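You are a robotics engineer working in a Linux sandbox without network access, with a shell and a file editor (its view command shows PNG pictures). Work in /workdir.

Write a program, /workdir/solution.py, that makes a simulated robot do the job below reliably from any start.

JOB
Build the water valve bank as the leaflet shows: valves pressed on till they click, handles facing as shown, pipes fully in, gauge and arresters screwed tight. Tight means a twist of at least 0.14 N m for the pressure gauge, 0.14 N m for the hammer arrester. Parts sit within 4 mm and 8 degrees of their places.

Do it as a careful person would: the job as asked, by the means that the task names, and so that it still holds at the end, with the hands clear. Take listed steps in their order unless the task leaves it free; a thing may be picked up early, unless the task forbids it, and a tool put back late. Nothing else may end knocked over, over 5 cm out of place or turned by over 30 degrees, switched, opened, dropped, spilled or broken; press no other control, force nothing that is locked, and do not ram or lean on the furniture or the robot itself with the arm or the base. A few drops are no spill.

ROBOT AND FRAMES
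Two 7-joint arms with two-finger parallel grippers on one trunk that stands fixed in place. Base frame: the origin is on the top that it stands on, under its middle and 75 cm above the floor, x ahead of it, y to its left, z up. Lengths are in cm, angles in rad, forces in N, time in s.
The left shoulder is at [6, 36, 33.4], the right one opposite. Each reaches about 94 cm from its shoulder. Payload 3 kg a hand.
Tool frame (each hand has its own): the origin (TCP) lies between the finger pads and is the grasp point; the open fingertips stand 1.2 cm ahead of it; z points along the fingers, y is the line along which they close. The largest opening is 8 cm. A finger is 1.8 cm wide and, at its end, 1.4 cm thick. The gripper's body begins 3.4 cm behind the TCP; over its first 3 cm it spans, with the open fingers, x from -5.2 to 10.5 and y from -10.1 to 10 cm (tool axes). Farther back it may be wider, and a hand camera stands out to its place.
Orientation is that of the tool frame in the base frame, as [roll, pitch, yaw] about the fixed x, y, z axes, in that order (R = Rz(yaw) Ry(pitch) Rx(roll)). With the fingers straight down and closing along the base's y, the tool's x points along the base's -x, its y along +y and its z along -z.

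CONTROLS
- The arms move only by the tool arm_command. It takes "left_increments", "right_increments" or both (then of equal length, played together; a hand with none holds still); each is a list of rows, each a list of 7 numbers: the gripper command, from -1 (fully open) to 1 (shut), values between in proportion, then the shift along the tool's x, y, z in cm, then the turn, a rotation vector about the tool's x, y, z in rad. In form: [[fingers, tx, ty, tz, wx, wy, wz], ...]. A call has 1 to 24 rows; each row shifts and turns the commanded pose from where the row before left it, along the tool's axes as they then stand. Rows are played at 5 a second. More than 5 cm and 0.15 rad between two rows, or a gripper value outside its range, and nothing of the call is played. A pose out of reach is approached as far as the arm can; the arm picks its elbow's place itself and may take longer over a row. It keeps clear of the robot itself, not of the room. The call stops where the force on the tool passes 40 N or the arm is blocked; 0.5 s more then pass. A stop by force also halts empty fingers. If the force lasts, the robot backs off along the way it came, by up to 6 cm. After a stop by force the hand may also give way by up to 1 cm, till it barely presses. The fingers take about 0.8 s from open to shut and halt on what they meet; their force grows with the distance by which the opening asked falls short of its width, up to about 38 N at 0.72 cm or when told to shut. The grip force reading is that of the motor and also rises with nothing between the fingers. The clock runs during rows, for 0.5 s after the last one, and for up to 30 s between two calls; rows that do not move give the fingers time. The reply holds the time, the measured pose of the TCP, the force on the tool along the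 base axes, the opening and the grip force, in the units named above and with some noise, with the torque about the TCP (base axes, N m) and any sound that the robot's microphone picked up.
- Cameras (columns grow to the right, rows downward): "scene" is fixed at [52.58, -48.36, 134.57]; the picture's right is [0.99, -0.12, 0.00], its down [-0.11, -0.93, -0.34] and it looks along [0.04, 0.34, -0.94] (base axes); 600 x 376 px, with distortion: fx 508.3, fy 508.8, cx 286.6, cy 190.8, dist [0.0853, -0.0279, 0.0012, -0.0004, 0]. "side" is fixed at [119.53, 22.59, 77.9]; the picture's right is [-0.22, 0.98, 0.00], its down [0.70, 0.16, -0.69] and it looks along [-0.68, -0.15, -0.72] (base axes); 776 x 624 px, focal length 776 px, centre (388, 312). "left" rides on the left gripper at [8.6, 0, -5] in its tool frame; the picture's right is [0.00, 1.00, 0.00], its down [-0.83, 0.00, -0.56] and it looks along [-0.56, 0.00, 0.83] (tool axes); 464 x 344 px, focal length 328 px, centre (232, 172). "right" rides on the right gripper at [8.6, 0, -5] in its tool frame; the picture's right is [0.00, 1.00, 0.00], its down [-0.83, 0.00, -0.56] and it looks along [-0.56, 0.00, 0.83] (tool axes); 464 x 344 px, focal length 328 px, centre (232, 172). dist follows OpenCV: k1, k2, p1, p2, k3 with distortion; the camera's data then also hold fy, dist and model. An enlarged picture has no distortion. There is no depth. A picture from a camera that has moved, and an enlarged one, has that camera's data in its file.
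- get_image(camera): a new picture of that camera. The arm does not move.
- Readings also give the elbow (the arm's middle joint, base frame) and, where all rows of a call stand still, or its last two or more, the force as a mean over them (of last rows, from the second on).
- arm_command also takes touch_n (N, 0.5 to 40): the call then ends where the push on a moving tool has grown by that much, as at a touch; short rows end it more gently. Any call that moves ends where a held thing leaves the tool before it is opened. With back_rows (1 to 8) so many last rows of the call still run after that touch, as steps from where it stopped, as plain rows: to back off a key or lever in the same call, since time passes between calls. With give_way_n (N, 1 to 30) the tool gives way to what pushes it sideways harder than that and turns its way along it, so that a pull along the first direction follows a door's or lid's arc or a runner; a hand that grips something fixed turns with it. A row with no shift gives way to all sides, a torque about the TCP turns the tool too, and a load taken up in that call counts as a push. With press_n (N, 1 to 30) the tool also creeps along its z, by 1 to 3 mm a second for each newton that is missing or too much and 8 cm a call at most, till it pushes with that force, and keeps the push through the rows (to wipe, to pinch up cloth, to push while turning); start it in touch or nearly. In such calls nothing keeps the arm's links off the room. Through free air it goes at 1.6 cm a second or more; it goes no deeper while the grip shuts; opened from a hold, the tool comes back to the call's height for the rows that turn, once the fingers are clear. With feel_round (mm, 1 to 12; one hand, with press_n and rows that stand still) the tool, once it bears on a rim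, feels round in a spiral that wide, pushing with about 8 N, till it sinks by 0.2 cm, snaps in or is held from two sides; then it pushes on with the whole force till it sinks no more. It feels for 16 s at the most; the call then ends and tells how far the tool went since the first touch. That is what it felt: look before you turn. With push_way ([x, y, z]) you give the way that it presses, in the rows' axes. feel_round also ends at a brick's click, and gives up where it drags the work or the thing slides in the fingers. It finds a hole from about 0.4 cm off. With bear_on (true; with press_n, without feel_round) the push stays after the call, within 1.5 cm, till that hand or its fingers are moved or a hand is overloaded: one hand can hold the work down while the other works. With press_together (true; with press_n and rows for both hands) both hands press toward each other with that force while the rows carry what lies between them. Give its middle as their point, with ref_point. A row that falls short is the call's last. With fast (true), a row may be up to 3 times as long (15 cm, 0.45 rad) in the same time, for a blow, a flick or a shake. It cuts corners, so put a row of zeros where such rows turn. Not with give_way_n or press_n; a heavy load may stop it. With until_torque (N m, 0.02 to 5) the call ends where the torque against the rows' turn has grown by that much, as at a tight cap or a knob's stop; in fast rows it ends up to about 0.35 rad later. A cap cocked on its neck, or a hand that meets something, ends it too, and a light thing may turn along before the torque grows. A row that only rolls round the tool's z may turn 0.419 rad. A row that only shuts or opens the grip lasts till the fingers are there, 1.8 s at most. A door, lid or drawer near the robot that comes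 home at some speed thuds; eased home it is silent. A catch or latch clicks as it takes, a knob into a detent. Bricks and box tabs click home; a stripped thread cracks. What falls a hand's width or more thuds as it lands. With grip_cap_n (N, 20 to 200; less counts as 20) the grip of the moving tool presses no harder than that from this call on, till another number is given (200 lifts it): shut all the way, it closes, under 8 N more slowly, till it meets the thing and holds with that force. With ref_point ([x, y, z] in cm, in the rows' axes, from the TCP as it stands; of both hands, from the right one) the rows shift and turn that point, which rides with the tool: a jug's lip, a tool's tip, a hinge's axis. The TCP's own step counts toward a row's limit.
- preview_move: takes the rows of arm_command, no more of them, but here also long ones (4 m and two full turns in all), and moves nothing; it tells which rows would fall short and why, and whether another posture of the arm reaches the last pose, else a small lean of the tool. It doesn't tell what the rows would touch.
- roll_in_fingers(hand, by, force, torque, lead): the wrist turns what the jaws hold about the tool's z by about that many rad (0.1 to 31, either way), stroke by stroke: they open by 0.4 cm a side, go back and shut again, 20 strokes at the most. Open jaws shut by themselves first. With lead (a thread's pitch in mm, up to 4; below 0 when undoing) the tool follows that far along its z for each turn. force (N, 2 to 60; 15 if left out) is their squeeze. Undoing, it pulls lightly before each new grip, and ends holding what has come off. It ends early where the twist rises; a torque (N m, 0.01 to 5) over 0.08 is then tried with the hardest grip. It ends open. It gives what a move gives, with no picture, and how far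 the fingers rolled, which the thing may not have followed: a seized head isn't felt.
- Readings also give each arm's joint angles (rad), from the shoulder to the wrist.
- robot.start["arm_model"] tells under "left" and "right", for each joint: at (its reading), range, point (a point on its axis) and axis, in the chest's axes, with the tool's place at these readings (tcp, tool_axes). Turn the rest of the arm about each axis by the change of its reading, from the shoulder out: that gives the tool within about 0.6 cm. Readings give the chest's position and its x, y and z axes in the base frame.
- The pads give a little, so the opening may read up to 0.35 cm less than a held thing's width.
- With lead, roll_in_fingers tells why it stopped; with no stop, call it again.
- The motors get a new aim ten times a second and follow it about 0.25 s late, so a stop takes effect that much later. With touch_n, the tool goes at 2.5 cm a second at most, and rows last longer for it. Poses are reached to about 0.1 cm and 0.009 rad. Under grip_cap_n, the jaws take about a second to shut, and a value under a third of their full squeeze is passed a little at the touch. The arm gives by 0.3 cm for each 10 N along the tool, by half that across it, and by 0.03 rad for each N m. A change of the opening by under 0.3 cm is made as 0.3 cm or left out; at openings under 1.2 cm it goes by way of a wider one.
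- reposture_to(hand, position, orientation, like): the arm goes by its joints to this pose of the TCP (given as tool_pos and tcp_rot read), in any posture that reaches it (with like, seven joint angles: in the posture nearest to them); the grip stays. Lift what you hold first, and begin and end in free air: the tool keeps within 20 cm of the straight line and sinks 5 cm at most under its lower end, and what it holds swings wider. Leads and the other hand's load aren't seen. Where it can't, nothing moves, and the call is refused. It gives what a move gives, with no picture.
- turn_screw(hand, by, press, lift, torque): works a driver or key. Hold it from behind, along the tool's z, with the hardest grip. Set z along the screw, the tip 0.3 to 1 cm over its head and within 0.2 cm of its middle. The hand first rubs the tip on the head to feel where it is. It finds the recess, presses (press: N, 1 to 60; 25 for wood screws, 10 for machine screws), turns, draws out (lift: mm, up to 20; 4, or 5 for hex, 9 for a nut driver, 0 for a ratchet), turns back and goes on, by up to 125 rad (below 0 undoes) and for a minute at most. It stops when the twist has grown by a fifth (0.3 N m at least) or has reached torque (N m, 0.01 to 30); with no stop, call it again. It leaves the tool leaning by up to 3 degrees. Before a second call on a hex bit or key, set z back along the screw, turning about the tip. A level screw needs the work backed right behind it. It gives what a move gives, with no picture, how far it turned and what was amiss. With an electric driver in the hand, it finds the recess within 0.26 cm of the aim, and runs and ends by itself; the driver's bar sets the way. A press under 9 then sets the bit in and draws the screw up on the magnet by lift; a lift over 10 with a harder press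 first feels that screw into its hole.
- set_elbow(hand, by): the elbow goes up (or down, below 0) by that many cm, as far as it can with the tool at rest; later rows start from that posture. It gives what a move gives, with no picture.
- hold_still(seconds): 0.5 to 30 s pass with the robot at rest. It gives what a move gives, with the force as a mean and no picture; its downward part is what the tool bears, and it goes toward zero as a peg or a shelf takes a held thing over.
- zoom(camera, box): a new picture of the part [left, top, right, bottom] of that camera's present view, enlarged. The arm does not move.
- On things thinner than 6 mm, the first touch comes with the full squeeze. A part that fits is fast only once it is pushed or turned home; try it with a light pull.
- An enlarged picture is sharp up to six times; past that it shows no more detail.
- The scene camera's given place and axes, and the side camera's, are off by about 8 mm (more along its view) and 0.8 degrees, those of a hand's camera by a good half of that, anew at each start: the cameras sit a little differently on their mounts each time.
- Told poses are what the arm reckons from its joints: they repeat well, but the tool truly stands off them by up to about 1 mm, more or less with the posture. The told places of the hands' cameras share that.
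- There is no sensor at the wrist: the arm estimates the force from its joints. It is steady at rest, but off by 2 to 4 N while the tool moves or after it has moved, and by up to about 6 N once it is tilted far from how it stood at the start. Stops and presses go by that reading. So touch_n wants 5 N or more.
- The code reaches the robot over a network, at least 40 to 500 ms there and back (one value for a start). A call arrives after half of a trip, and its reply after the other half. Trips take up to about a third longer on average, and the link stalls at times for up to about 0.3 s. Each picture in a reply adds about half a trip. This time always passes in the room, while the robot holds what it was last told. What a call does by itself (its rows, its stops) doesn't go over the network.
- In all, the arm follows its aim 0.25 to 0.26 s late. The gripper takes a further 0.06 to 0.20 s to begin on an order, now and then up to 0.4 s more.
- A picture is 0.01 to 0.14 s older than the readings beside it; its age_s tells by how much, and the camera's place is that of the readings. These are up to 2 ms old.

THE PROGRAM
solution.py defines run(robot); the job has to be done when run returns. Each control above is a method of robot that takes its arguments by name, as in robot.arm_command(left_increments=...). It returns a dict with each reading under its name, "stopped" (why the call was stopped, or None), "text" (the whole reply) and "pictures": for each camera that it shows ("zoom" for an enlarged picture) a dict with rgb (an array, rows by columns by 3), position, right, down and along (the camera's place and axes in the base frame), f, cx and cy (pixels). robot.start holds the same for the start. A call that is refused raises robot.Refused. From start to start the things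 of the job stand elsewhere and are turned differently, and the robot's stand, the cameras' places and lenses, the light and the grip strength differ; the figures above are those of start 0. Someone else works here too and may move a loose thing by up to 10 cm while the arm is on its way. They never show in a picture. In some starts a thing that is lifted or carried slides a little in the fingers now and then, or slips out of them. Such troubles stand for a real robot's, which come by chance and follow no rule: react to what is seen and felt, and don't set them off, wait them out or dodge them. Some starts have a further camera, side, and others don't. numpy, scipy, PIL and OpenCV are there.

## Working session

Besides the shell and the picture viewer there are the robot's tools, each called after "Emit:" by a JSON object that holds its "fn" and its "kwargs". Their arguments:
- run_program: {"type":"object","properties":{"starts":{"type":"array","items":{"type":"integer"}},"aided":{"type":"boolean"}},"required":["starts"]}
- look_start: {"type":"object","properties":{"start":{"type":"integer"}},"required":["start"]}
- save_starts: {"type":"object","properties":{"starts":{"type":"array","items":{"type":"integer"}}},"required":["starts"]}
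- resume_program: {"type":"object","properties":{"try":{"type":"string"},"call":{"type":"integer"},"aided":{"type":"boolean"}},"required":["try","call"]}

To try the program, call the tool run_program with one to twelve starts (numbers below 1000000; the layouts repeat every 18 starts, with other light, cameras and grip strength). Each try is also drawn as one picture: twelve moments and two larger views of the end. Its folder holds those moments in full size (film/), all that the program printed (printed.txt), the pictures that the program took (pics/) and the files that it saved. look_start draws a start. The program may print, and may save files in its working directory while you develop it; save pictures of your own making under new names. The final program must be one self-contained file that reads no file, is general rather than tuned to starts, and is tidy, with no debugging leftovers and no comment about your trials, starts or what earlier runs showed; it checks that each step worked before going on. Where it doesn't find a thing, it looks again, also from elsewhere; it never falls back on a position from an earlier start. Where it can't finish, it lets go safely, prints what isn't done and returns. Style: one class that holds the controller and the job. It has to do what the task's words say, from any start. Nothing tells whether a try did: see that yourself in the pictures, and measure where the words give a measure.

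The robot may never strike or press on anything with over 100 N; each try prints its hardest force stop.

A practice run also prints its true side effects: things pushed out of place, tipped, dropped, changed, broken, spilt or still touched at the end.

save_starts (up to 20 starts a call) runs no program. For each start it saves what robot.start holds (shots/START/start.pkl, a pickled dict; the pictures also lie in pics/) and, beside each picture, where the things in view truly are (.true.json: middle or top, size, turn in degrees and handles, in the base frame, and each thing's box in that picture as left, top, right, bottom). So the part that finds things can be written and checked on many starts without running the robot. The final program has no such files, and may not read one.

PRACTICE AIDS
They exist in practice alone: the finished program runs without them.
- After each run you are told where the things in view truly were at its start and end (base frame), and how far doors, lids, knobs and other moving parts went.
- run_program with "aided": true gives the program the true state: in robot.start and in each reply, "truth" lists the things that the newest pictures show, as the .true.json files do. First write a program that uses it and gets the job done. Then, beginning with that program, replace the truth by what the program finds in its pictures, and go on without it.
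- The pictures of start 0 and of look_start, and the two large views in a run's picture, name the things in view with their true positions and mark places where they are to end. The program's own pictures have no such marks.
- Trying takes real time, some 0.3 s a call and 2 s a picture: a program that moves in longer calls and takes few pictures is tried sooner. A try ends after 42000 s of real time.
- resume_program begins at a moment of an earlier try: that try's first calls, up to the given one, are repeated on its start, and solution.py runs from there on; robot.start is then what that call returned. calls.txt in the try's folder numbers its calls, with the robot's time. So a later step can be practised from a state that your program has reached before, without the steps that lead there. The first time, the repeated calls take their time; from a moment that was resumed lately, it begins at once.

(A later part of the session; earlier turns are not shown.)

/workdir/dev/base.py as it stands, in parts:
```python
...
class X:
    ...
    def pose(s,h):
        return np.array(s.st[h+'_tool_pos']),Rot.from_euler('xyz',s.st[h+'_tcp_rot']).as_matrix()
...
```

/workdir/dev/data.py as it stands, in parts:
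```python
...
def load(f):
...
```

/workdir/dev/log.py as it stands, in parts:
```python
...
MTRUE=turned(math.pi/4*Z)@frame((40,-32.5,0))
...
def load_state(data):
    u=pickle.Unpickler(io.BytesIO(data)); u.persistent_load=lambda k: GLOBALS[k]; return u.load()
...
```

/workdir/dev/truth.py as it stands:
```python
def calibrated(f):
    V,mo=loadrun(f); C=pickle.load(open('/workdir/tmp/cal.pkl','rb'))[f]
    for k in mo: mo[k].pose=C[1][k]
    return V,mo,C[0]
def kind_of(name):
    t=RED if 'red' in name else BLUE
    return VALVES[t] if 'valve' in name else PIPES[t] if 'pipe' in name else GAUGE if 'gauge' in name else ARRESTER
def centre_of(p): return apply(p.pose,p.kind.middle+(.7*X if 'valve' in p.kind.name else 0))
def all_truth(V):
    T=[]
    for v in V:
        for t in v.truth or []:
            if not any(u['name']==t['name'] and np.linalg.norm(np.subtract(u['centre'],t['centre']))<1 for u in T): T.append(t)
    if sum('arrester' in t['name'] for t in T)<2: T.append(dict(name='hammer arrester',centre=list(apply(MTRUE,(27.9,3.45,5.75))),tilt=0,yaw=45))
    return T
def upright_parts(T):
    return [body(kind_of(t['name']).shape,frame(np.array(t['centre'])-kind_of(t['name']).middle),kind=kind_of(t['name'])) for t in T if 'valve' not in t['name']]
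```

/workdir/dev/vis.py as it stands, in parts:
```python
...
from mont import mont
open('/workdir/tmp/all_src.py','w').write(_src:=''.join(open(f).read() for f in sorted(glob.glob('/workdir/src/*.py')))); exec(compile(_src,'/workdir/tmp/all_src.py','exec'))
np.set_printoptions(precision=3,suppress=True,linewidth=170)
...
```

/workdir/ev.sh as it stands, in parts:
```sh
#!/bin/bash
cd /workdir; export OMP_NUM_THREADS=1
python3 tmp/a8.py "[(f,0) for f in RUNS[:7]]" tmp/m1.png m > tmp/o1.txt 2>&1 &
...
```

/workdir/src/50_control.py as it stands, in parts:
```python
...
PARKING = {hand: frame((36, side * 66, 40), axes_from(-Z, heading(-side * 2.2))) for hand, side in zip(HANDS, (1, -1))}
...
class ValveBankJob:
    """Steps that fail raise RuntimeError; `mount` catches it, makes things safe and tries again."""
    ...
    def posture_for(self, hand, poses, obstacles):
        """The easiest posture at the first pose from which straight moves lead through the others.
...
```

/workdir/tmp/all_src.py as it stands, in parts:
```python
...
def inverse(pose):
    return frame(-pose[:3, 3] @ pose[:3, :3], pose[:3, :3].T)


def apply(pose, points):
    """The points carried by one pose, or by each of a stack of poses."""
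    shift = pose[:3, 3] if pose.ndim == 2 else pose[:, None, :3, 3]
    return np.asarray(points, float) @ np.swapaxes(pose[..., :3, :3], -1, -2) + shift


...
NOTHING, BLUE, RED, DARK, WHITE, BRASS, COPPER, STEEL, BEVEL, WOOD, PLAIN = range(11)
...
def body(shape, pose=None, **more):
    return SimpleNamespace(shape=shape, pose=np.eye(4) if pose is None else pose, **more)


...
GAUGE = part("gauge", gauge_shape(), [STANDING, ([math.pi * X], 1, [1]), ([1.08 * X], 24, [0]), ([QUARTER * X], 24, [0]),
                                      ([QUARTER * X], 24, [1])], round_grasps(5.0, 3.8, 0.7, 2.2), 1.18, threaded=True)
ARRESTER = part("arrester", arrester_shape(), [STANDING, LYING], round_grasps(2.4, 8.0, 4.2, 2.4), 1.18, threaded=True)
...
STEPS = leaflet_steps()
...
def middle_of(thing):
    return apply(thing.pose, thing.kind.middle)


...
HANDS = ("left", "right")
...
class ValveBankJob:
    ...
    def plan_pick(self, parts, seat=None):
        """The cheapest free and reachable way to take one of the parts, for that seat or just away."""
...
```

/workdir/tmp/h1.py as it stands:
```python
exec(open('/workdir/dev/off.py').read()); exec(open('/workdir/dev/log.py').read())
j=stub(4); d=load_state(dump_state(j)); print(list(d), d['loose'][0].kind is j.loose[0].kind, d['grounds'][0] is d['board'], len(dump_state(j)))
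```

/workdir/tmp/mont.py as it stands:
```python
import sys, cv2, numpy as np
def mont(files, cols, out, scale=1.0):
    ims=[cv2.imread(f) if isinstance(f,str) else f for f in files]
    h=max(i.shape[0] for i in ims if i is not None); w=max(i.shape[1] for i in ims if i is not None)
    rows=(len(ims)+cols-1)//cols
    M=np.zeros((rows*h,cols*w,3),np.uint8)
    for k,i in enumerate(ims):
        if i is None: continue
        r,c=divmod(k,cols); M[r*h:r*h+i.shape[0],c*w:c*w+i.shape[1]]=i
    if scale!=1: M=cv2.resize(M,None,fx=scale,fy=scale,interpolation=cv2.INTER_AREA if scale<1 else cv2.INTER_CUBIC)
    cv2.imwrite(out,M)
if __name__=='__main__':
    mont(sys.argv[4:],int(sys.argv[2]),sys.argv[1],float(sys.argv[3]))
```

```bash
cd /workdir && cat src/30_vision.py src/35_search.py
```

```text
# ---------------------------------------------------------------- pictures

TINTS = {BLUE: ((-168, -158, -135, -125), (0.23, 0.4)), RED: ((-14, -5, 12, 19), (0.18, 0.36)),
         COPPER: ((13, 19, 29, 34), (0.25, 0.45)), BRASS: ((30, 35, 50, 58), (0.5, 0.68))}
TRUST = {BLUE: 1.0, RED: 1.0, WHITE: 0.8, DARK: 0.5, BRASS: 0.4, COPPER: 0.4}
WOOD_TINT = np.log([1.15, 1.0, 0.79])


def view_of(picture, mount, screens=()):
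    """A picture with its camera.

    `mount` corrects the told place of the camera in all its pictures, `station` in this one alone.
    `screens` are bodies that may hide things.
    """
    rgb = np.asarray(picture["rgb"], np.float32) * mount.gain
    told = frame(picture["position"], axes_from(picture["along"], np.array(picture["right"], float)))
    return SimpleNamespace(rgb=rgb, size=np.array(rgb.shape[1::-1]), f=float(picture["f"]), told=told,
                           centre=np.array([picture["cx"], picture["cy"]]) - 0.5,
                           mount=mount, station=body([]), screens=list(screens))


def camera_pose(view):
    return view.told @ view.mount.pose @ view.station.pose


def project(view, points):
    local = apply(inverse(camera_pose(view)), points)
    return view.centre + view.f * local[..., :2] / np.maximum(local[..., 2:], 0.1)


def rays_of(view, pixels):
    """The camera's place, and the way from it through each pixel."""
    pose, flat = camera_pose(view), (np.asarray(pixels, float) - view.centre) / view.f
    return pose[:3, 3], np.concatenate([flat, np.ones_like(flat[..., :1])], -1) @ pose[:3, :3].T


def in_picture(view, pixels, border=0):
    return ((pixels >= border) & (pixels <= view.size - 1 - border)).all(-1)


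def sampled(image, pixels):
    where = np.asarray(pixels, np.float32)
    return cv2.remap(image, where[..., 0], where[..., 1], cv2.INTER_LINEAR, borderMode=cv2.BORDER_REPLICATE)


def scale_at(view, point):
    """Pixels per cm."""
    return view.f / max(apply(inverse(camera_pose(view)), point)[2], 1.0)


def ramp(value, low, high):
    return np.clip((value - low) / (high - low), 0, 1)


def likeness(rgb, tone):
    """How much each colour looks like the tone, from 0 to about 1."""
    r, g, b = rgb[..., 0], rgb[..., 1], rgb[..., 2]
    top, least = np.maximum(np.maximum(r, g), b), np.minimum(np.minimum(r, g), b)
    vivid = (top - least) / (top + 12)
    if tone == DARK:
        return ramp(top, 125, 85) * ramp(np.abs(r - b), 34, 20)
    if tone == WHITE:
        greenish = np.maximum(g - (r + b) / 2, 0)
        return ramp(vivid, 0.26, 0.15) * (0.45 * ramp(top, 80, 130) + 0.75 * ramp(least - 4 * greenish, 120, 200))
    hue = np.degrees(np.arctan2(1.732 * (g - b), 2 * r - g - b))
    hues, vividness = TINTS[tone]
    if tone == BRASS:
        vivid = vivid + 0.03 * (hue - 37)
    return np.interp(hue, hues, (0, 1, 1, 0)).astype(np.float32) * ramp(vivid, *vividness) * ramp(top, 18, 42)


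def cast(view, bodies, pixels):
    """Depth, body number and tone that each pixel would show."""
    eye, rays = rays_of(view, np.reshape(pixels, (-1, 2)))
    lengths = np.linalg.norm(rays, axis=1)
    axis = unit((rays / lengths[:, None]).mean(0))
    spread = math.acos(min((rays @ axis / lengths).min(), 1))
    depth = np.full(len(rays), np.inf)
    owner, tone = np.full(len(rays), -1), np.zeros(len(rays), int)
    for number, thing in enumerate(bodies):
        start, centre, ways = apply(inverse(thing.pose), eye), axis @ thing.pose[:3, :3], rays @ thing.pose[:3, :3]
        for piece in thing.shape:
            toward = piece.middle - start
            distance = math.sqrt(toward @ toward)
            cone = math.asin(piece.radius / distance) if distance > piece.radius else math.pi
            if cone + spread < math.pi and centre @ toward < distance * math.cos(cone + spread):
                continue
            near = np.flatnonzero(ways @ toward >= distance * math.cos(cone) * lengths)
            slope = (piece.normals @ ways[near].T).astype(np.float32)
            slope[slope == 0] = 1e-9
            steps = (piece.offsets - piece.normals @ start).astype(np.float32)[:, None] / slope
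            enter = np.where(slope < 0, steps, -np.inf).max(0)
            hit = (enter < np.where(slope > 0, steps, np.inf).min(0)) & (enter > 0) & (enter < depth[near])
            near = near[hit]
            depth[near], owner[near], tone[near] = enter[hit], number, piece.tone
    return depth, owner, tone


def pixel_grid(view, thing, count):
    """About that many pixels, spread over the thing's part of the picture."""
    corners = project(view, apply(thing.pose, corners_of(thing.shape)))
    low, high = np.maximum(corners.min(0) - 4, 1), np.minimum(corners.max(0) + 4, view.size - 2)
    if (high - low).min() < 6:
        return None
    stride = max(math.sqrt((high - low).prod() / count), 1.0)
    return np.stack(np.meshgrid(*(np.arange(a, b, stride) for a, b in zip(low, high))), -1)


def balance(views, board, others):
    """Colour gains that take the cast out of these views of the board; its sheen is left alone."""
    colours = []
    for view in views:
        if (grid := pixel_grid(view, board, 1500)) is not None:
            colours.append(sampled(view.rgb, grid).reshape(-1, 3)[cast(view, [board, *others, *view.screens], grid)[1] == 0])
    if sum(map(len, colours)) < 100:
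        return np.ones(3, np.float32)
    tint = np.log(np.median(np.vstack(colours), 0) + 1)
    tint = tint - tint[1] - WOOD_TINT
    tint -= 0.6 * (tint @ unit(WOOD_TINT)) * unit(WOOD_TINT)
    return np.exp(tint.mean() - tint).astype(np.float32)


Edges = namedtuple("Edges", "points normals inner outer")


def expected_edges(view, thing, others):
    """Points on the visible borders between the thing's tones, and along its outline."""
    grid = pixel_grid(view, thing, 9000 if len(thing.shape) > 10 else 1500)
    if grid is None:
        return None
    bodies = [thing, *others, *view.screens]

    def labels(pixels):
        depth, owner, tone = cast(view, bodies, pixels)
        return (owner * 16 + tone).reshape(pixels.shape[:-1]), depth.reshape(pixels.shape[:-1])

    label = labels(grid)[0]
    own = (label >= 0) & (label < 16)
    pairs = [(np.s_[:, :-1], np.s_[:, 1:]), (np.s_[:-1], np.s_[1:])]
    cuts = [(label[p] != label[q]) & (own[p] | own[q]) for p, q in pairs]
    a, b, first = (np.concatenate([source[pair[end]][cut] for pair, cut in zip(pairs, cuts)])
                   for source, end in ((grid, 0), (grid, 1), (label, 0)))
    if len(a) < 8:
        return None
    for _ in range(5):
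        half = (a + b) / 2
        same = (labels(half)[0] == first)[:, None]
        a, b = np.where(same, half, a), np.where(same, b, half)
    (label_a, label_b), (depth_a, depth_b) = labels(np.stack([a, b]))
    swap = depth_b < depth_a
    inner, outer = np.where(swap, label_b, label_a), np.where(swap, label_a, label_b)
    spots = (a + b) / 2
    circle = np.column_stack([np.cos(around(12)), np.sin(around(12))])
    nearby = labels(spots[:, None] + 1.3 * circle)[0]
    inside = nearby == inner[:, None]
    normals = -(inside @ circle)
    crossing = (outer >= 16) & (np.maximum(depth_a, depth_b) < np.minimum(depth_a, depth_b) + 0.05)
    keep = ((inner >= 0) & (inner < 16) & ~crossing & (np.abs(inside.sum(1) - 6) <= 1)
            & (inside | (nearby == outer[:, None])).all(1) & (np.linalg.norm(normals, axis=1) > 3))
    if keep.sum() < 6:
        return None
    eye, rays = rays_of(view, spots[keep])
    points = apply(inverse(thing.pose), eye + rays * np.minimum(depth_a, depth_b)[keep, None])
    return Edges(points, normals[keep] / np.linalg.norm(normals[keep], axis=1)[:, None],
                 inner[keep], np.where(outer[keep] < 0, NOTHING, outer[keep] % 16))


def strongest_changes(colours, offsets, span):
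    """Where the colour changes most along each row, for surfaces that mirror and have no tone to go by."""
    change = np.linalg.norm(colours[:, 2:] - colours[:, :-2], axis=2) / (colours[:, 1:-1].mean(2) + 60)
    places, rows = offsets[2:-2], np.arange(len(colours))
    peaks = (change[:, 1:-1] >= np.maximum(change[:, 2:], change[:, :-2])) & (np.abs(places) <= span)
    best = np.argmax(np.minimum(change[:, 1:-1], 0.45) * peaks * np.exp(-0.7 * (places / span) ** 2), 1)
    before, peak, after = (change[rows, best + k] for k in range(3))
    between_pixels = np.clip((after - before) / (4 * peak - 2 * (before + after) + 1e-6), -0.5, 0.5)
    return places[best] + between_pixels, 0.7 * ramp(peak, 0.06, 0.24) * peaks[rows, best]


def measured_edges(view, thing, edges, span):
    """Where each expected edge is found along its normal, in pixels, and how clear it is."""
    spots = project(view, apply(thing.pose, edges.points))
    side = 3
    offsets = np.arange(-span - side - 1, span + side + 2)
    colours = sampled(view.rgb, spots[:, None] + offsets[:, None] * edges.normals[:, None])
    leaning, trust = np.zeros(colours.shape[:2]), np.zeros(len(spots))
    for tone, worth in TRUST.items():
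        for tones, sign in ((edges.inner, 1), (edges.outer, -1)):
            rows = (tones == tone) & (edges.inner != edges.outer)
            if rows.any():
                leaning[rows] += sign * worth * likeness(colours[rows], tone)
                trust[rows] += worth
    total = np.cumsum(leaning, 1)
    drop = (2 * total[:, side:-side] - total[:, :-2 * side] - total[:, 2 * side:]) / side
    places = offsets[side:-side] + 0.5
    best = np.argmax(drop * np.exp(-0.35 * (places / span) ** 2), 1)
    rows = np.arange(len(spots))
    clear = drop[rows, best] / np.maximum(trust, 0.1)
    window = colours[rows[:, None], best[:, None] + 1 + np.arange(2 * side)]
    contrast = window[:, 0] - window[:, -1]
    share = np.einsum("nkc,nc->nk", window - window[:, -1:], contrast) / ((contrast ** 2).sum(1)[:, None] + 1)
    found = places[best] + np.clip(np.clip(share, 0, 1).sum(1) - side, -1.5, 1.5)
    clear = ramp(clear, 0.25, 0.6)
    mirrors = (np.isin(edges.inner, (STEEL, BEVEL, BRASS, COPPER)) | (edges.outer == BEVEL)) & (clear < 0.3)
    if mirrors.any():
        found[mirrors], clear[mirrors] = strongest_changes(colours[mirrors], offsets, span)
        trust[mirrors] = 0.3
    usable = in_picture(view, spots + found[:, None] * edges.normals, side)
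    return found, np.minimum(trust, 1) * usable, clear


def slopes(view, thing, edges):
    """Pixel motion along the edge normals for a nudge of the thing and for a nudge of the camera."""
    relative = inverse(camera_pose(view)) @ thing.pose
    local = apply(relative, edges.points)
    along = np.column_stack([edges.normals, -(edges.normals * local[:, :2]).sum(1) / local[:, 2]])
    along *= view.f / local[:, 2:]
    in_thing = along @ relative[:3, :3]
    return np.hstack([in_thing, np.cross(edges.points, in_thing)]), -np.hstack([along, np.cross(local, along)])


def freedom(thing, shift, turn, axes=None, pivot=(0, 0, 0)):
    """Lets a fit move a body or camera from where it is: by about so much along and about the axes.

    The axes are the thing's own unless given; the turns are about the pivot, in its own frame.
    """
    to_axes = np.eye(3) if axes is None else axes[:3, :3].T @ thing.pose[:3, :3]
    motion = np.block([[to_axes, -to_axes @ np.cross(pivot, -np.eye(3))], [np.zeros((3, 3)), to_axes]])
    motion /= np.concatenate([np.broadcast_to(shift, 3), np.broadcast_to(turn, 3)])[:, None]
    return thing, thing.pose.copy(), motion.T @ motion


def fit(thing, views, others, free, spans=(0.8, 0.4, 0.2, 0.12)):
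    """Moves whatever is free till the thing's edges lie on those in the pictures.

    Edges are sought within each of the spans in turn. Returns the share of them found in place.
    """
    slots = {id(item): np.s_[6 * k:6 * k + 6] for k, (item, _, _) in enumerate(free)}
    size, matched = 6 * len(free), 0.0
    for span in spans:
        sightings = [(view, edges) for view in views if (edges := expected_edges(view, thing, others))]
        if not sightings:
            return 0.0
        for _ in range(2):
            equations = []
            for view, edges in sightings:
                scale = scale_at(view, apply(thing.pose, edges.points.mean(0)))
                reach = int(np.clip(span * scale, 2, 40))
                found, trust, clear = measured_edges(view, thing, edges, reach)
                rows = np.zeros((len(found), size))
                by_thing, by_camera = slopes(view, thing, edges)
                for item, slope in ((thing, by_thing), (view.mount, by_camera), (view.station, by_camera)):
                    if id(item) in slots:
                        rows[:, slots[id(item)]] = slope
                noise = 0.4 + 0.012 * scale + 0.12 * reach
                weights = trust * clear * min(1.0, 25 / max(trust @ clear, 1))
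                equations.append((rows / noise, found / noise, weights, trust, clear > 0.3,
                                  np.full(len(found), (1.0 + 0.05 * scale) / noise)))
            rows, misses, weights, trust, seen, limits = map(np.concatenate, zip(*equations))
            prior, pull = np.zeros((size, size)), np.zeros(size)
            for item, pose, information in free:
                back, slot = inverse(item.pose) @ pose, slots[id(item)]
                prior[slot, slot] = information
                pull[slot] = information @ np.concatenate([back[:3, 3], rotvec(back)])
            robust = weights
            for _ in range(5):
                step = np.linalg.solve(prior + (rows.T * robust) @ rows, pull + (rows.T * robust) @ misses)
                robust = weights / (1 + ((misses - rows @ step) / 1.5) ** 2)
            for item, _, _ in free:
                item.pose = nudged(item.pose, step[slots[id(item)]])
            matched = trust @ (seen & (np.abs(misses - rows @ step) < limits)) / max(trust.sum(), 50)
        if matched < 0.25:
            break
    return matched


def tone_map(view, tone, blur):
    """Where the picture shows the tone; a bright bevel shows as a sharp change of colour."""
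    if tone == BEVEL:
        contrast = cv2.morphologyEx(view.rgb, cv2.MORPH_GRADIENT, np.ones((3, 3)))
        return cv2.GaussianBlur(ramp(contrast.max(2) / (view.rgb.mean(2) + 60), 0.1, 0.35), (0, 0), blur)
    return cv2.GaussianBlur(likeness(view.rgb, tone), (0, 0), blur)


def key_pixels(view, key, spacing):
    """Pixels that show the key tone, about `spacing` apart."""
    peaks = cv2.dilate(tone_map(view, key, 0.7), np.ones((spacing, spacing)))[::spacing, ::spacing]
    return np.argwhere(peaks > (0.65 if key == WHITE else 0.5))[:, ::-1] * float(spacing)


def on_level(view, pixels, heights):
    eye, rays = rays_of(view, pixels)
    return eye + rays * ((heights - eye[2]) / np.minimum(rays[:, 2], -1e-3))[:, None]


def guesses(view, kind, rest, pixels, blur, grounds=()):
    """Resting poses that put an anchor of the kind on one of the pixels, with their scores, best first.

    A pose scores where the faces it turns to the camera show their tones, and loses where the key
    tone goes on past its outline. Without grounds, things rest on the table.
    """
    points, normals, tones = kind.skin
    shuffled = np.random.default_rng(0).permutation(len(points))
    groups = [(tone, worth, shuffled[tones[shuffled] == tone][:90])
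              for tone, worth in {**TRUST, BEVEL: 0.5}.items() if (tones == tone).sum() > 8]
    maps = {tone: tone_map(view, tone, blur) for tone, _, _ in groups}
    rim = shuffled[tones[shuffled] == rest.key]
    eye, total, found = camera_pose(view)[:3, 3], sum(worth for _, worth, _ in groups), []

    def shown(tone, places, weights):
        spots = project(view, places)
        values = np.where(in_picture(view, spots), sampled(maps[tone], spots), 0.3)
        return (values * weights).sum(1) / (weights.sum(1) + 0.5)

    for anchor in rest.anchors:
        heights = np.full(len(pixels), apply(rest.pose, anchor)[2])
        heights += ground_under(grounds, on_level(view, pixels, heights + BOARD_TOP))
        spots = on_level(view, pixels, heights)
        toward = (eye - spots) / np.linalg.norm(eye - spots, axis=1)[:, None]
        for angle in around(rest.headings):
            axes = rot(angle * Z) @ rest.pose[:3, :3]
            offsets, ways = (points - anchor) @ axes.T, normals @ axes.T
            score = np.zeros(len(spots))
            for tone, worth, chosen in groups:
                chosen = chosen[(ways[chosen] @ toward.T).max(1) > 0.2]
                if len(chosen):
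                    score += worth / total * shown(tone, spots[:, None] + offsets[chosen],
                                                   np.maximum(toward @ ways[chosen].T, 0))
            edge = rim[np.abs(ways[rim] @ toward.T).min(1) < 0.4][:40]
            if len(edge):
                score -= 0.6 * shown(rest.key, spots[:, None] + offsets[edge] + 0.6 * ways[edge],
                                     np.abs(toward @ ways[edge].T) < 0.4)
            found += [(score[k], frame(spots[k] - axes @ anchor, axes), pixels[k])
                      for k in np.argsort(-score)[:25 + 600 // rest.headings] if score[k] > 0.1]
    return sorted(found, key=lambda guess: -guess[0])


def ground_under(grounds, points, inset=0.0):
    """Height of the table or the grounds, which are the board and the manifold's plate, below each point."""
    heights = np.zeros(len(points))
    for ground, top in zip(grounds, (BOARD_TOP, PLATE_TOP)):
        slab, local = ground.shape[0], apply(inverse(ground.pose), points) * (1, 1, 0)
        heights[outside(slab, local + slab.middle[2] * Z) < -inset] = top
    return heights


def level_freedom(thing):
    return freedom(thing, (3, 3, 0.001), (1e-4, 1e-4, 0.1))


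def part_freedom(thing, shift, turn, axes, pivot):
    """Like `freedom`, but a round part keeps its spin, which no picture shows."""
    _, pose, information = freedom(thing, shift, turn, axes, pivot)
    information[5, 5] += 0 if thing.kind.handle else 1e6
    return thing, pose, information


def copy_of(thing, turn=0.0):
    return body(thing.shape, thing.pose @ turned(turn * Z), kind=thing.kind)


def middle_of(thing):
    return apply(thing.pose, thing.kind.middle)


def upright(thing):
    return abs(thing.pose[2, 2]) > 0.99


def headroom(thing, grounds):
    """How far the part is above the ground; negative if it would be sunk into it."""
    points = apply(thing.pose, thing.kind.skin.points[::2])
    return (points[:, 2] - ground_under(grounds, points, 0.4)).min()


def settle(thing, views, grounds, others, spans=(0.8, 0.4, 0.2, 0.12), height=0.25):
    """Fits a resting part to the views. A standing one is put right on the ground."""
    middle = thing.kind.middle
    if not upright(thing):
        free = part_freedom(thing, (1.5, 1.5, height), (0.25, 0.25, 0.4), np.eye(4), middle)
        return fit(thing, views, others, [free], spans) * (abs(thing.pose[2, 2]) < 0.75)
    for stage in (spans[:1], spans[1:]) if spans[1:] else (spans,):
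        level = ground_under(grounds, middle_of(thing)[None])[0]
        thing.pose = raised(thing.pose, level + middle[2] - middle_of(thing)[2])
        match = fit(thing, views, others, [part_freedom(thing, (1.5, 1.5, 0.01), (0.002, 0.002, 0.4), np.eye(4), middle)], stage)
        if match < 0.25:
            break
    return match


def bed(thing, views, grounds, others):
    """Lays a part that lies all but flat right on the ground, if the views allow; pictures tell depth badly."""
    levels = ground_under(grounds, apply(thing.pose, thing.kind.core), 0.2)
    middle = middle_of(thing) * (1, 1, 0) + (levels[0] + thing.kind.girth) * Z
    if abs(thing.pose[2, 2]) < 0.12 and np.ptp(levels) == 0 and abs(middle[2] - middle_of(thing)[2]) < 0.6:
        flat = copy_of(thing)
        flat.pose = frame(middle, axes_from(thing.pose[:3, 2] * (1, 1, 0), thing.pose[:3, 0])) @ frame(-thing.kind.middle)
        level = frame(axes=axes_from(flat.pose[:3, 2], Z))
        free = part_freedom(flat, (0.04, 0.5, 0.5), (0.1, 0.01, 0.2), level, thing.kind.middle)
        if fit(flat, views, others, [free], (0.3, 0.2, 0.12)) > thing.match - 0.08:
            thing.pose = flat.pose


def agreement(thing, views, others):
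    """The area on which the views bear out the part's key tone, less that on which they don't."""
    total, key = 0.0, thing.kind.rests[0].key
    for view in views:
        if (grid := pixel_grid(view, thing, 700)) is not None:
            _, owner, tone = cast(view, [thing, *others, *view.screens], grid)
            shown = likeness(sampled(view.rgb, grid), key).ravel()[(owner == 0) & (tone == key)]
            total += (2 * shown - 1).sum() * ((grid[1, 1, 0] - grid[0, 0, 0]) / scale_at(view, middle_of(thing))) ** 2
    return total


def in_sight(view, thing, others):
    """The share of the part's length that the view shows."""
    spots = project(view, apply(thing.pose, thing.kind.core))
    return (in_picture(view, spots, 6) & (cast(view, [thing, *others, *view.screens], spots)[1] == 0)).mean()


def overlaps(thing, others):
    return clearance(apply(thing.pose, thing.kind.core), others, 0.3) < 0.2


def unexplained(view, key, pixels, known, margin):
    """Which of the pixels lie clear of the screens and of the key tone on known things."""
    halo = margin * np.array([(0, 0), (1, 0), (-1, 0), (0, 1), (0, -1)])
    _, owner, tone = cast(view, view.screens + known, pixels[:, None] + halo)
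    return ~((tone == key) | (tone == COPPER) & (key == BRASS) | ((tone == PLAIN) & (owner < len(view.screens)))).reshape(-1, 5).any(1)


def hints_in(view, kind, rest, grounds, known, tries=5):
    """Likely parts of the kind, resting that way, that the view shows besides the known things."""
    scale = min(scale_at(view, on_level(view, view.size[None] / 2, np.zeros(1))[0]), 25)
    pixels = key_pixels(view, rest.key, max(2, round(0.45 * scale)))
    spots = apply(inverse(grounds[0].pose), on_level(view, pixels, np.full(len(pixels), 2.0)))
    pixels = pixels[(np.abs(spots[:, :2] - (0, 8)) < (60, 32)).all(1)]
    if len(pixels):
        pixels = pixels[unexplained(view, rest.key, pixels, known, 0.35 * scale)]
    tried, found = [], []
    for _, pose, pixel in guesses(view, kind, rest, pixels, max(0.7, 0.15 * scale), grounds) if len(pixels) else ():
        ends, thing = apply(pose, [kind.middle, rest.anchors[0]]), body(kind.shape, pose, kind=kind)
        if len(tried) == tries + len(found):
            break
        if (any(np.abs(ends - other).max() < 1.3 and abs(pose[:3, 2] @ axis) > 0.9 for other, axis in tried)
                or cast(view, found, pixel)[1][0] >= 0 or clearance(apply(pose, kind.core), known, 0) < -0.4
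                or in_sight(view, thing, known) < 0.45):
            continue
        tried.append((ends, pose[:3, 2]))
        thing.match = settle(thing, [view], grounds, known + found)
        if thing.match > 0.5 and not overlaps(thing, known + found):
            found.append(thing)
    return found


def confirmed(thing, views, grounds, others):
    """A copy of the part fitted to all views that show it; one view alone counts for less."""
    views = [view for view in views if in_sight(view, thing, others) > 0.45]
    height = 0.5 if len(views) > 1 else 0.25
    best = copy_of(thing)
    best.match = settle(best, views, grounds, others, height=height)
    if thing.kind.handle and best.match > 0.4:
        def merit(other):
            return agreement(other, views, others) + 4 * min(headroom(other, grounds) + 0.3, 0)

        rolled = max((copy_of(best, roll) for roll in around(20)), key=merit)
        if gap(rolled.pose, best.pose)[1] > 0.1:
            rolled.match = settle(rolled, views, grounds, others, height=height)
            best = max(best, rolled, key=lambda other: merit(other) + 5 * other.match)
    bed(best, views, grounds, others)
    best.match -= 0.12 * (len(views) < 2) + 0.4 * max(-0.4 - headroom(best, grounds), 0)
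    return best


def new_parts(views, kinds, usual, grounds, known):
    """Parts that the views agree on besides the known things, resting in their usual ways or not."""
    found, doubtful = [], []

    def weigh(hints, enough):
        for hint in sorted(hints, key=lambda thing: -thing.match):
            if hint.match > 0.45 and not overlaps(hint, found):
                thing = confirmed(hint, views, grounds, known + found)
                if not overlaps(thing, known + found):
                    (found if thing.match > enough else doubtful).append(thing)

    for view, kind in itertools.product(views, kinds):
        for rest in kind.rests[::-1]:
            if rest.usual == usual:
                weigh(hints_in(view, kind, rest, grounds, known + found), 0.76)
    weigh(list(doubtful), 0.6)
    return sorted(found, key=lambda thing: -thing.match)


def manifold_in(view):
    """The manifold's pose as the view shows it, or None."""
    scale = scale_at(view, on_level(view, view.size[None] / 2, np.zeros(1))[0])
    pixels = key_pixels(view, RED, max(2, round(0.5 * scale)))[:6000]
    if not len(pixels):
        return None
    for _, pose, _ in guesses(view, MANIFOLD, MANIFOLD.rests[0], pixels, max(1.5, 0.4 * scale))[:3]:
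        bank = body(MANIFOLD.shape, pose)
        match = fit(bank, [view], [], [level_freedom(bank), freedom(view.station, 0.9, 0.015)], (2, 1, 0.5))
        view.station.pose = np.eye(4)
        if match > 0.55:
            return bank.pose
    return None


def leaflet_in(view, board):
    """The leaflet, sought behind the board as the outline with the whitest inside; and how clear it is."""
    along, up = np.linspace(-20, 20, 21), np.linspace(1, 30, 16)
    rim = [(x, height, 0, way) for x in along for height, way in ((0, 1), (31, -1))]
    rim = np.array(rim + [(side * 21.3, height, -side, 0) for height in up for side in (-1, 1)])
    sheet = np.array([X, (0, 0.5, 0.866)])
    white = cv2.GaussianBlur(likeness(view.rgb, WHITE), (0, 0), 1.0)
    best = (0.0, None)
    for angle, y in itertools.product(np.arange(-0.6, 0.6, 0.03), np.arange(18, 36, 0.6)):
        poses = np.array([board.pose @ frame((x, y, 0), rot(angle * Z)) for x in np.arange(-16, 16, 0.8)])
        inner, outer = (project(view, apply(poses, (rim[:, :2] + step * rim[:, 2:]) @ sheet)) for step in (0.6, -0.6))
        seen = in_picture(view, inner) & in_picture(view, outer)
        contrast = np.clip(sampled(white, inner) - sampled(white, outer), -0.1, 0.4) * np.minimum(sampled(white, inner), 1)
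        scores = (contrast * seen).sum(1) / (seen.sum(1) + 15)
        best = max(best, (scores.max(), poses[scores.argmax()]), key=lambda guess: guess[0])
    return best
```

```bash
cd /workdir && ls runs | tail -20; cat dev/off.py; cat tmp/surv.py; cat tmp/c3.py
```

```text
014_start0
014_start100
015_start0
015_start100
016_start100
017_start0
019_start0
019_start100
020_start181
020_start182
020_start183
020_start185
020_start186
020_start187
020_start189
020_start190
020_start191
020_start193
020_start194
020_start197
exec(open('/workdir/dev/vis.py').read()); exec(open('/workdir/dev/truth.py').read())
import json
def stub(n):
    st=pickle.load(open(f'/workdir/shots/{n}/start.pkl','rb')); j=ValveBankJob(SimpleNamespace(start=st))
    j.bank.shape,j.board.shape,j.rack.shape=MANIFOLD.shape,BOARD,RACK; j.put_board(MTRUE); j.unseen.shape=[]
    j.leaflet.shape,j.leaflet.pose=LEAFLET,MTRUE@frame((-3,23.4,0))
    T=all_truth([SimpleNamespace(truth=(lambda d: d if isinstance(d,list) else d.get('things',d))(json.load(open(f)))) for f in glob.glob(f'/workdir/shots/{n}/pics/*.true.json')])
    for t in T:
        if not any(w in t['name'] for w in('valve','pipe','gauge','arrester')): continue
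        k=kind_of(t['name']); R=rot(math.radians(t['yaw'])*Z)
        if t['tilt']>20: R=R@rot((.3 if t['centre'][2]>1.5 else 0)*Y)@rot(QUARTER*X)
        c=np.array(t['centre'],float)
        if t['tilt']>20 and abs(t['tilt']-90)>3: c[2]=2.1
        j.loose.append(body(k.shape,frame(c-R@(k.middle+.7*X*k.handle),R),kind=k))
    for h in HANDS:
        q=j.posture_for(h,[PARKING[h]],[])[0]; j.reading[h+'_joint angles']=q; j.reading[h+'_tool_pos']=PARKING[h][:3,3]; j.reading[h+'_tcp_rot']=Rotation.from_matrix(PARKING[h][:3,:3]).as_euler('xyz')
    return j

STEPS_ALL=STEPS
_spied=spied
def spied(robot):
    spy,j,cpu=_spied(robot)
    def stop(seat):
        spy.states[spy.n]=dump_state(j); spy.states['last']=spy.n
        T=[]
        for e in spy.log:
            for t in e['truth'] or []:
                if not any(u['name']==t['name'] and np.linalg.norm(np.subtract(u['centre'],t['centre']))<1 for u in T): T.append(t)
        spy.truth=T
        for p in j.loose:
            if p.kind.handle: print('   ',p.kind.name,inM(middle_of(p)),R_(p.match),err(spy,p))
        return False
    j.mount=stop
    return spy,j,cpu
exec(open('/workdir/dev/off.py').read())
def draw(j,res,n):
    s=6; im=np.full((50*s,96*s,3),235,np.uint8); P=lambda p:(np.array([(p[...,0]+50)*s,(30-p[...,1])*s]).T*16).astype(np.int32)
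    col={RED:(0,0,200),BLUE:(200,60,0),DARK:(60,60,60),BRASS:(0,170,200),COPPER:(40,100,190),WOOD:(150,190,215),PLAIN:(200,200,200),WHITE:(255,255,255),STEEL:(170,170,170),BEVEL:(170,170,170)}
    for b in [j.leaflet,j.stand,j.board,j.bank,j.rack]+j.loose:
        for pc in sorted(b.shape,key=lambda pc:pc.corners[:,2].max()):
            c=tuple(int(x*.8) for x in col[pc.tone]) if b is j.rack else col[pc.tone]
            cv2.fillConvexPoly(im,cv2.convexHull(P(apply(inverse(MTRUE)@b.pose,pc.corners))),c,cv2.LINE_AA,4)
    for p,t in res:
        q=P(apply(inverse(MTRUE),middle_of(p)))//16; cv2.putText(im,t,(q[0]-20,q[1]-12),0,.45,(255,255,255),3); cv2.putText(im,t,(q[0]-20,q[1]-12),0,.45,(0,110,0),1)
    cv2.putText(im,str(n),(540,25),0,.8,(0,0,0),2); return im[:,:400] if 0 else im
ims=[]
for n in eval(sys.argv[1]):
    j=stub(n); res=[]
    for p in [p for p in j.loose if p.kind.handle]:
        t=''
        for built in(0,1):
            j.mounted=[body(s.kind.shape,MTRUE@s.pose,kind=s.kind,seat=s) for s in STEPS[:10]] if built else []
            if built and apply(inverse(MTRUE),middle_of(p))[0]<-30: continue
            pl=j.plan_pick([p]); t+=('/' if built else '')+(f'{pl.hand[0]}{"MPS"[pl.grasp.use]}{pl.cost:.0f}' if pl else 'X')
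        res.append((p,t))
    print(n,[(apply(inverse(MTRUE),middle_of(p))[:2].round().astype(int).tolist(),t) for p,t in res],flush=True); cv2.imwrite(f'/workdir/tmp/lay{n}.png',draw(j,res,n))
```

```bash
cd /workdir && cat dev/vis.py | head -30; cat > dev/real.py <<'EOF'
import sys,os,glob,pickle,time
os.environ['OMP_NUM_THREADS']='1'
exec(''.join(open(f).read() for f in sorted(glob.glob('/workdir/src/*.py')))); exec(open('/workdir/dev/log.py').read())
def park_all(j):
    for h in HANDS:
        set_pose(j,h,PARKING[h])
def set_pose(j,h,pose,q=None):
    if q is None: q=j.posture_for(h,[pose],[])[0]
    j.reading[h+'_joint angles']=q; j.reading[h+'_tool_pos']=pose[:3,3]; j.reading[h+'_tcp_rot']=Rotation.from_matrix(pose[:3,:3]).as_euler('xyz')
def real(run,call=None):
    S=pickle.load(open(f'/workdir/runs/{run}/states.pkl','rb')); j=ValveBankJob(SimpleNamespace(start=S['start']))
    j.__dict__.update(load_state(S[S['last'] if call is None else call])); park_all(j); return j
def draw(j,res,n,s=6):
    im=np.full((46*s,96*s,3),235,np.uint8); P=lambda p:(np.array([(p[...,0]+50)*s,(28-p[...,1])*s]).T*16).astype(np.int32)
    col={RED:(0,0,200),BLUE:(200,60,0),DARK:(60,60,60),BRASS:(0,170,200),COPPER:(40,100,190),WOOD:(150,190,215),PLAIN:(200,200,200),WHITE:(255,255,255),STEEL:(170,170,170),BEVEL:(170,170,170)}
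    for b in [j.leaflet,j.stand,j.board,j.bank,j.rack]+j.loose+j.mounted:
        for pc in sorted(b.shape,key=lambda pc:pc.corners[:,2].max()):
            c=tuple(int(x*.8) for x in col[pc.tone]) if b is j.rack else col[pc.tone]
            cv2.fillConvexPoly(im,cv2.convexHull(P(apply(inverse(MTRUE)@b.pose,pc.corners))),c,cv2.LINE_AA,4)
    for p,t in res:
        q=P(apply(inverse(MTRUE),middle_of(p)))//16; cv2.putText(im,t,(q[0]-20,q[1]-12),0,.42,(255,255,255),3); cv2.putText(im,t,(q[0]-20,q[1]-12),0,.42,(0,110,0),1)
    cv2.putText(im,str(n),(500,25),0,.8,(0,0,0),2); return im
R20=sorted(os.path.basename(p) for p in glob.glob('/workdir/runs/020_start*'))
EOF
cat > tmp/p1.py <<'EOF'
exec(open('/workdir/dev/real.py').read())
for run in R20[int(sys.argv[1])::2]:
    j=real(run); res=[]; n=int(run[-3:])%18; t0=time.time()
    j.loose=[p for p in j.loose if p.kind not in (GAUGE,ARRESTER)]
    for p in [p for p in j.loose if p.kind.handle]:
        t=''
        for built in(0,1):
            j.mounted=[body(s.kind.shape,j.bank.pose@s.pose,kind=s.kind,seat=s) for s in STEPS[:10]] if built else []
            pl=j.plan_pick([p]); t+=('/' if built else '')+(f'{pl.hand[0]}{"MPS"[pl.grasp.use]}{pl.cost:.0f}' if pl else 'X')
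        res.append((p,t))
    j.mounted=[]
    print(n,[(apply(inverse(MTRUE),middle_of(p))[:2].round().astype(int).tolist(),t) for p,t in res],round(time.time()-t0),flush=True); cv2.imwrite(f'/workdir/tmp/lay{n}.png',draw(j,res,n))
EOF
(timeout 560 python3 tmp/p1.py 0 > tmp/o0.txt 2>&1 &  timeout 560 python3 tmp/p1.py 1 > tmp/o1.txt 2>&1; wait); cat tmp/o0.txt tmp/o1.txt
```

```text
import sys,pickle,glob,time
sys.path.insert(0,'/workdir/tmp')
from mont import mont
open('/workdir/tmp/all_src.py','w').write(_src:=''.join(open(f).read() for f in sorted(glob.glob('/workdir/src/*.py')))); exec(compile(_src,'/workdir/tmp/all_src.py','exec'))
np.set_printoptions(precision=3,suppress=True,linewidth=170)
MTRUE=turned(math.pi/4*Z)@frame((40,-32.5,0))
def overlay(view,bodies,k=2,others=()):
    im=cv2.resize(np.clip(view.rgb,0,255).astype(np.uint8)[:,:,::-1].copy(),None,fx=k,fy=k,interpolation=cv2.INTER_CUBIC)
    for b in bodies:
        e=expected_edges(view,b,without(list(bodies)+list(others),b))
        if e is None: continue
        for p in project(view,apply(b.pose,e.points)):
            cv2.circle(im,(int(((p[0]+.5)*k-.5)*16),int(((p[1]+.5)*k-.5)*16)),int(7*k),(0,255,0),-1,cv2.LINE_AA,4)
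    return im
def toolof(st,h): return frame(st[h+'_tool_pos'],Rotation.from_euler('xyz',st[h+'_tcp_rot']).as_matrix())
def loadrun(f):
    L=pickle.load(open(f,'rb')); mounts={c:body([],gain=1) for c in('left','right','scene','side')}; V=[]
    for e in L:
        sc=[b for h in HANDS for b in hand_bodies(toolof(e['st'],h),e['st'][h+'_width'],h!=e['cam'])]
        v=view_of(e['pic'],mounts[e['cam']],sc); v.tag=e['tag']; v.cam=e['cam']; v.truth=e['truth']; v.st=e['st']; V.append(v)
    return V,mounts
RUNS=sorted(glob.glob('/workdir/runs/01[12]_*/log.pkl'))
def quality(view,bodies,others=(),k=2,span=.15,crop=None):
    im=cv2.resize(np.clip(view.rgb,0,255).astype(np.uint8)[:,:,::-1].copy(),None,fx=k,fy=k,interpolation=cv2.INTER_CUBIC); P=[]
    for b in bodies:
        e=expected_edges(view,b,without(list(bodies)+list(others),b))
        if e is None: continue
        sc=scale_at(view,apply(b.pose,e.points.mean(0))); f,tr,cl=measured_edges(view,b,e,int(np.clip(span*sc,2,40)))
        for p,a,t,c in zip(project(view,apply(b.pose,e.points)),f,tr,cl):
            if t>0: P.append(p); cv2.circle(im,(int(((p[0]+.5)*k-.5)*16),int(((p[1]+.5)*k-.5)*16)),int(6*k),(255,0,255) if c<.3 else (0,255,0) if abs(a)<1+.05*sc else (0,255,255),-1,cv2.LINE_AA,4)
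1 [([-18, -13], 'rP3/rP3'), ([-39, -6], 'lP3/lP3'), ([-24, 14], 'lP4/lP4'), ([-32, 8], 'lP3/lP3'), ([-21, 6], 'lP4/rP5'), ([-39, 7], 'lP3/lP3'), ([-31, 18], 'lP4/lP4')] 14
3 [([-7, 15], 'lP3/lP3'), ([-14, -13], 'rP3/rP3'), ([-24, 15], 'lP3/lP3'), ([-26, 1], 'lS5/rS5'), ([-36, -4], 'lP4/lP4'), ([-39, 8], 'lP3/lP3'), ([-28, -11], 'rP3/rP3')] 17
6 [([-15, 12], 'lS5/lS5'), ([-32, 10], 'lP3/lP3'), ([-24, 10], 'lP3/lP3'), ([-38, -3], 'lP3/lP3'), ([-40, 8], 'lS5/lS5'), ([-30, -1], 'lS5/lS5'), ([-23, 2], 'lM0/lP2')] 30
9 [([-10, 14], 'lP4/lP4'), ([-32, -13], 'lP3/lP3'), ([-32, 1], 'lS5/lS5'), ([-40, -10], 'lP4/lP4'), ([-24, 14], 'rP3/rP3'), ([-16, 12], 'lS6/lS6'), ([-35, 8], 'lP3/lP3')] 33
11 [([-22, 7], 'lP4/lP5'), ([-23, 14], 'lS6/lS6'), ([-29, -11], 'lP3/lP3'), ([-23, -11], 'rP3/rP3'), ([-30, 12], 'rP4/rP4'), ([-33, 2], 'lP4/lP4'), ([-40, 9], 'lP3/lP3')] 32
14 [([-42, 7], 'lS5/lS5'), ([-20, -14], 'rP3/rP3'), ([-26, 14], 'lS5/lS5'), ([-29, 8], 'lP4/lP4'), ([-10, 12], 'lP3/lP3'), ([-34, -7], 'lM0/lM0'), ([-24, -2], 'rP4/rP4')] 28
2 [([0, -13], 'rP3/rP3'), ([-21, -14], 'rP3/rP3'), ([-34, -4], 'lP4/lP4'), ([-40, 4], 'lP3/lP3'), ([-24, 16], 'lP4/lP4'), ([-36, 13], 'lP3/lP3'), ([-41, -2], 'lP3/lP3')] 17
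5 [([-38, -9], 'lP3/lP3'), ([2, 16], 'rP3/rP4'), ([-21, -10], 'lP3/lP3'), ([-27, 17], 'lP3/lP3'), ([-29, 6], 'lP3/lP3'), ([-37, 6], 'lP3/lP3'), ([-36, 13], 'lP3/lP3')] 15
7 [([-19, 13], 'lP3/lP3'), ([-25, 16], 'lP3/lP3'), ([-23, -12], 'lP3/lP3'), ([-30, 12], 'lP4/lP4'), ([-38, -9], 'lP3/lP3'), ([-39, 10], 'lP3/lP3'), ([-29, -12], 'lP4/lP4')] 17
10 [([-21, 17], 'lP4/lP4'), ([-33, 7], 'lP3/lP3'), ([-21, -2], 'lP3/lP4'), ([-39, -13], 'lP4/lP4'), ([-27, 15], 'lP3/lP3'), ([-34, 15], 'lP3/lP3'), ([-29, -12], 'lP3/lP3')] 20
13 [([-39, 4], 'lP4/lP4'), ([-21, 10], 'lP4/lP4'), ([-11, 15], 'rP3/rP3'), ([-25, -8], 'lP3/lP3'), ([-36, -11], 'lP3/lP3'), ([-32, 8], 'lP3/lP3'), ([-26, 9], 'lM0/lM0')] 15
17 [([-12, 19], 'rP3/rP3'), ([-1, 16], 'rP4/lS5'), ([-35, 5], 'lP3/lP3'), ([-31, -13], 'lP3/lP3'), ([-31, 16], 'lP4/lP4'), ([-24, 6], 'lP4/lP4'), ([-20, 12], 'lP3/lP3')] 16
```

```bash
cd /workdir && cat > tmp/p2.py <<'EOF'
exec(open('/workdir/dev/real.py').read())
for run in ('019_start0','019_start100'):
    S=pickle.load(open(f'runs/{run}/states.pkl','rb')); print(list(S))
EOF
python3 tmp/p2.py; grep "==" runs/019_start0/trace.txt; grep "==" runs/019_start100/trace.txt; head -5 runs/019_start0/calls.txt; python3 -c "
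import cv2,numpy as np
ims=[cv2.imread(f'/workdir/tmp/lay{n}.png') for n in (3,6,9,11,14,10)]
cv2.imwrite('/workdir/tmp/v.png',np.vstack([np.hstack(ims[k:k+2]) for k in (0,2,4)]))"
```

```text
['start', 44, 58, 94, 129, 164, 210, 258, 265, 291, 311, 337, 357, 383, 403, 429, 449, 475, 495, 521, 541, 567, 587]
['start', 41, 90, 126, 161, 205, 253, 300, 352, 402, 452, 502, 552, 602, 652, 702, 752, 802, 852, 902, 952, 1002]
== gauge on the HOT bar call 58 t98.8 cpu 40
== arrester on the HOT bar call 94 t276.7 cpu 45
== arrester on the COLD bar call 129 t420.8 cpu 53
== red valve at port 1 call 164 t554.5 cpu 60
== red valve at port 2 call 210 t632.2 cpu 65
== red valve at port 3 call 258 t718.6 cpu 71
== gauge on the HOT bar call 90 t202.0 cpu 85
== arrester on the HOT bar call 126 t369.3 cpu 90
== arrester on the COLD bar call 161 t499.5 cpu 98
== red valve at port 1 call 205 t643.2 cpu 108
== red valve at port 2 call 253 t720.5 cpu 115
== red valve at port 3 call 300 t793.0 cpu 123
1 1.3 s arm_command
2 3.8 s reposture_to
3 5.2 s arm_command
4 8.1 s reposture_to
5 8.3 s zoom
```

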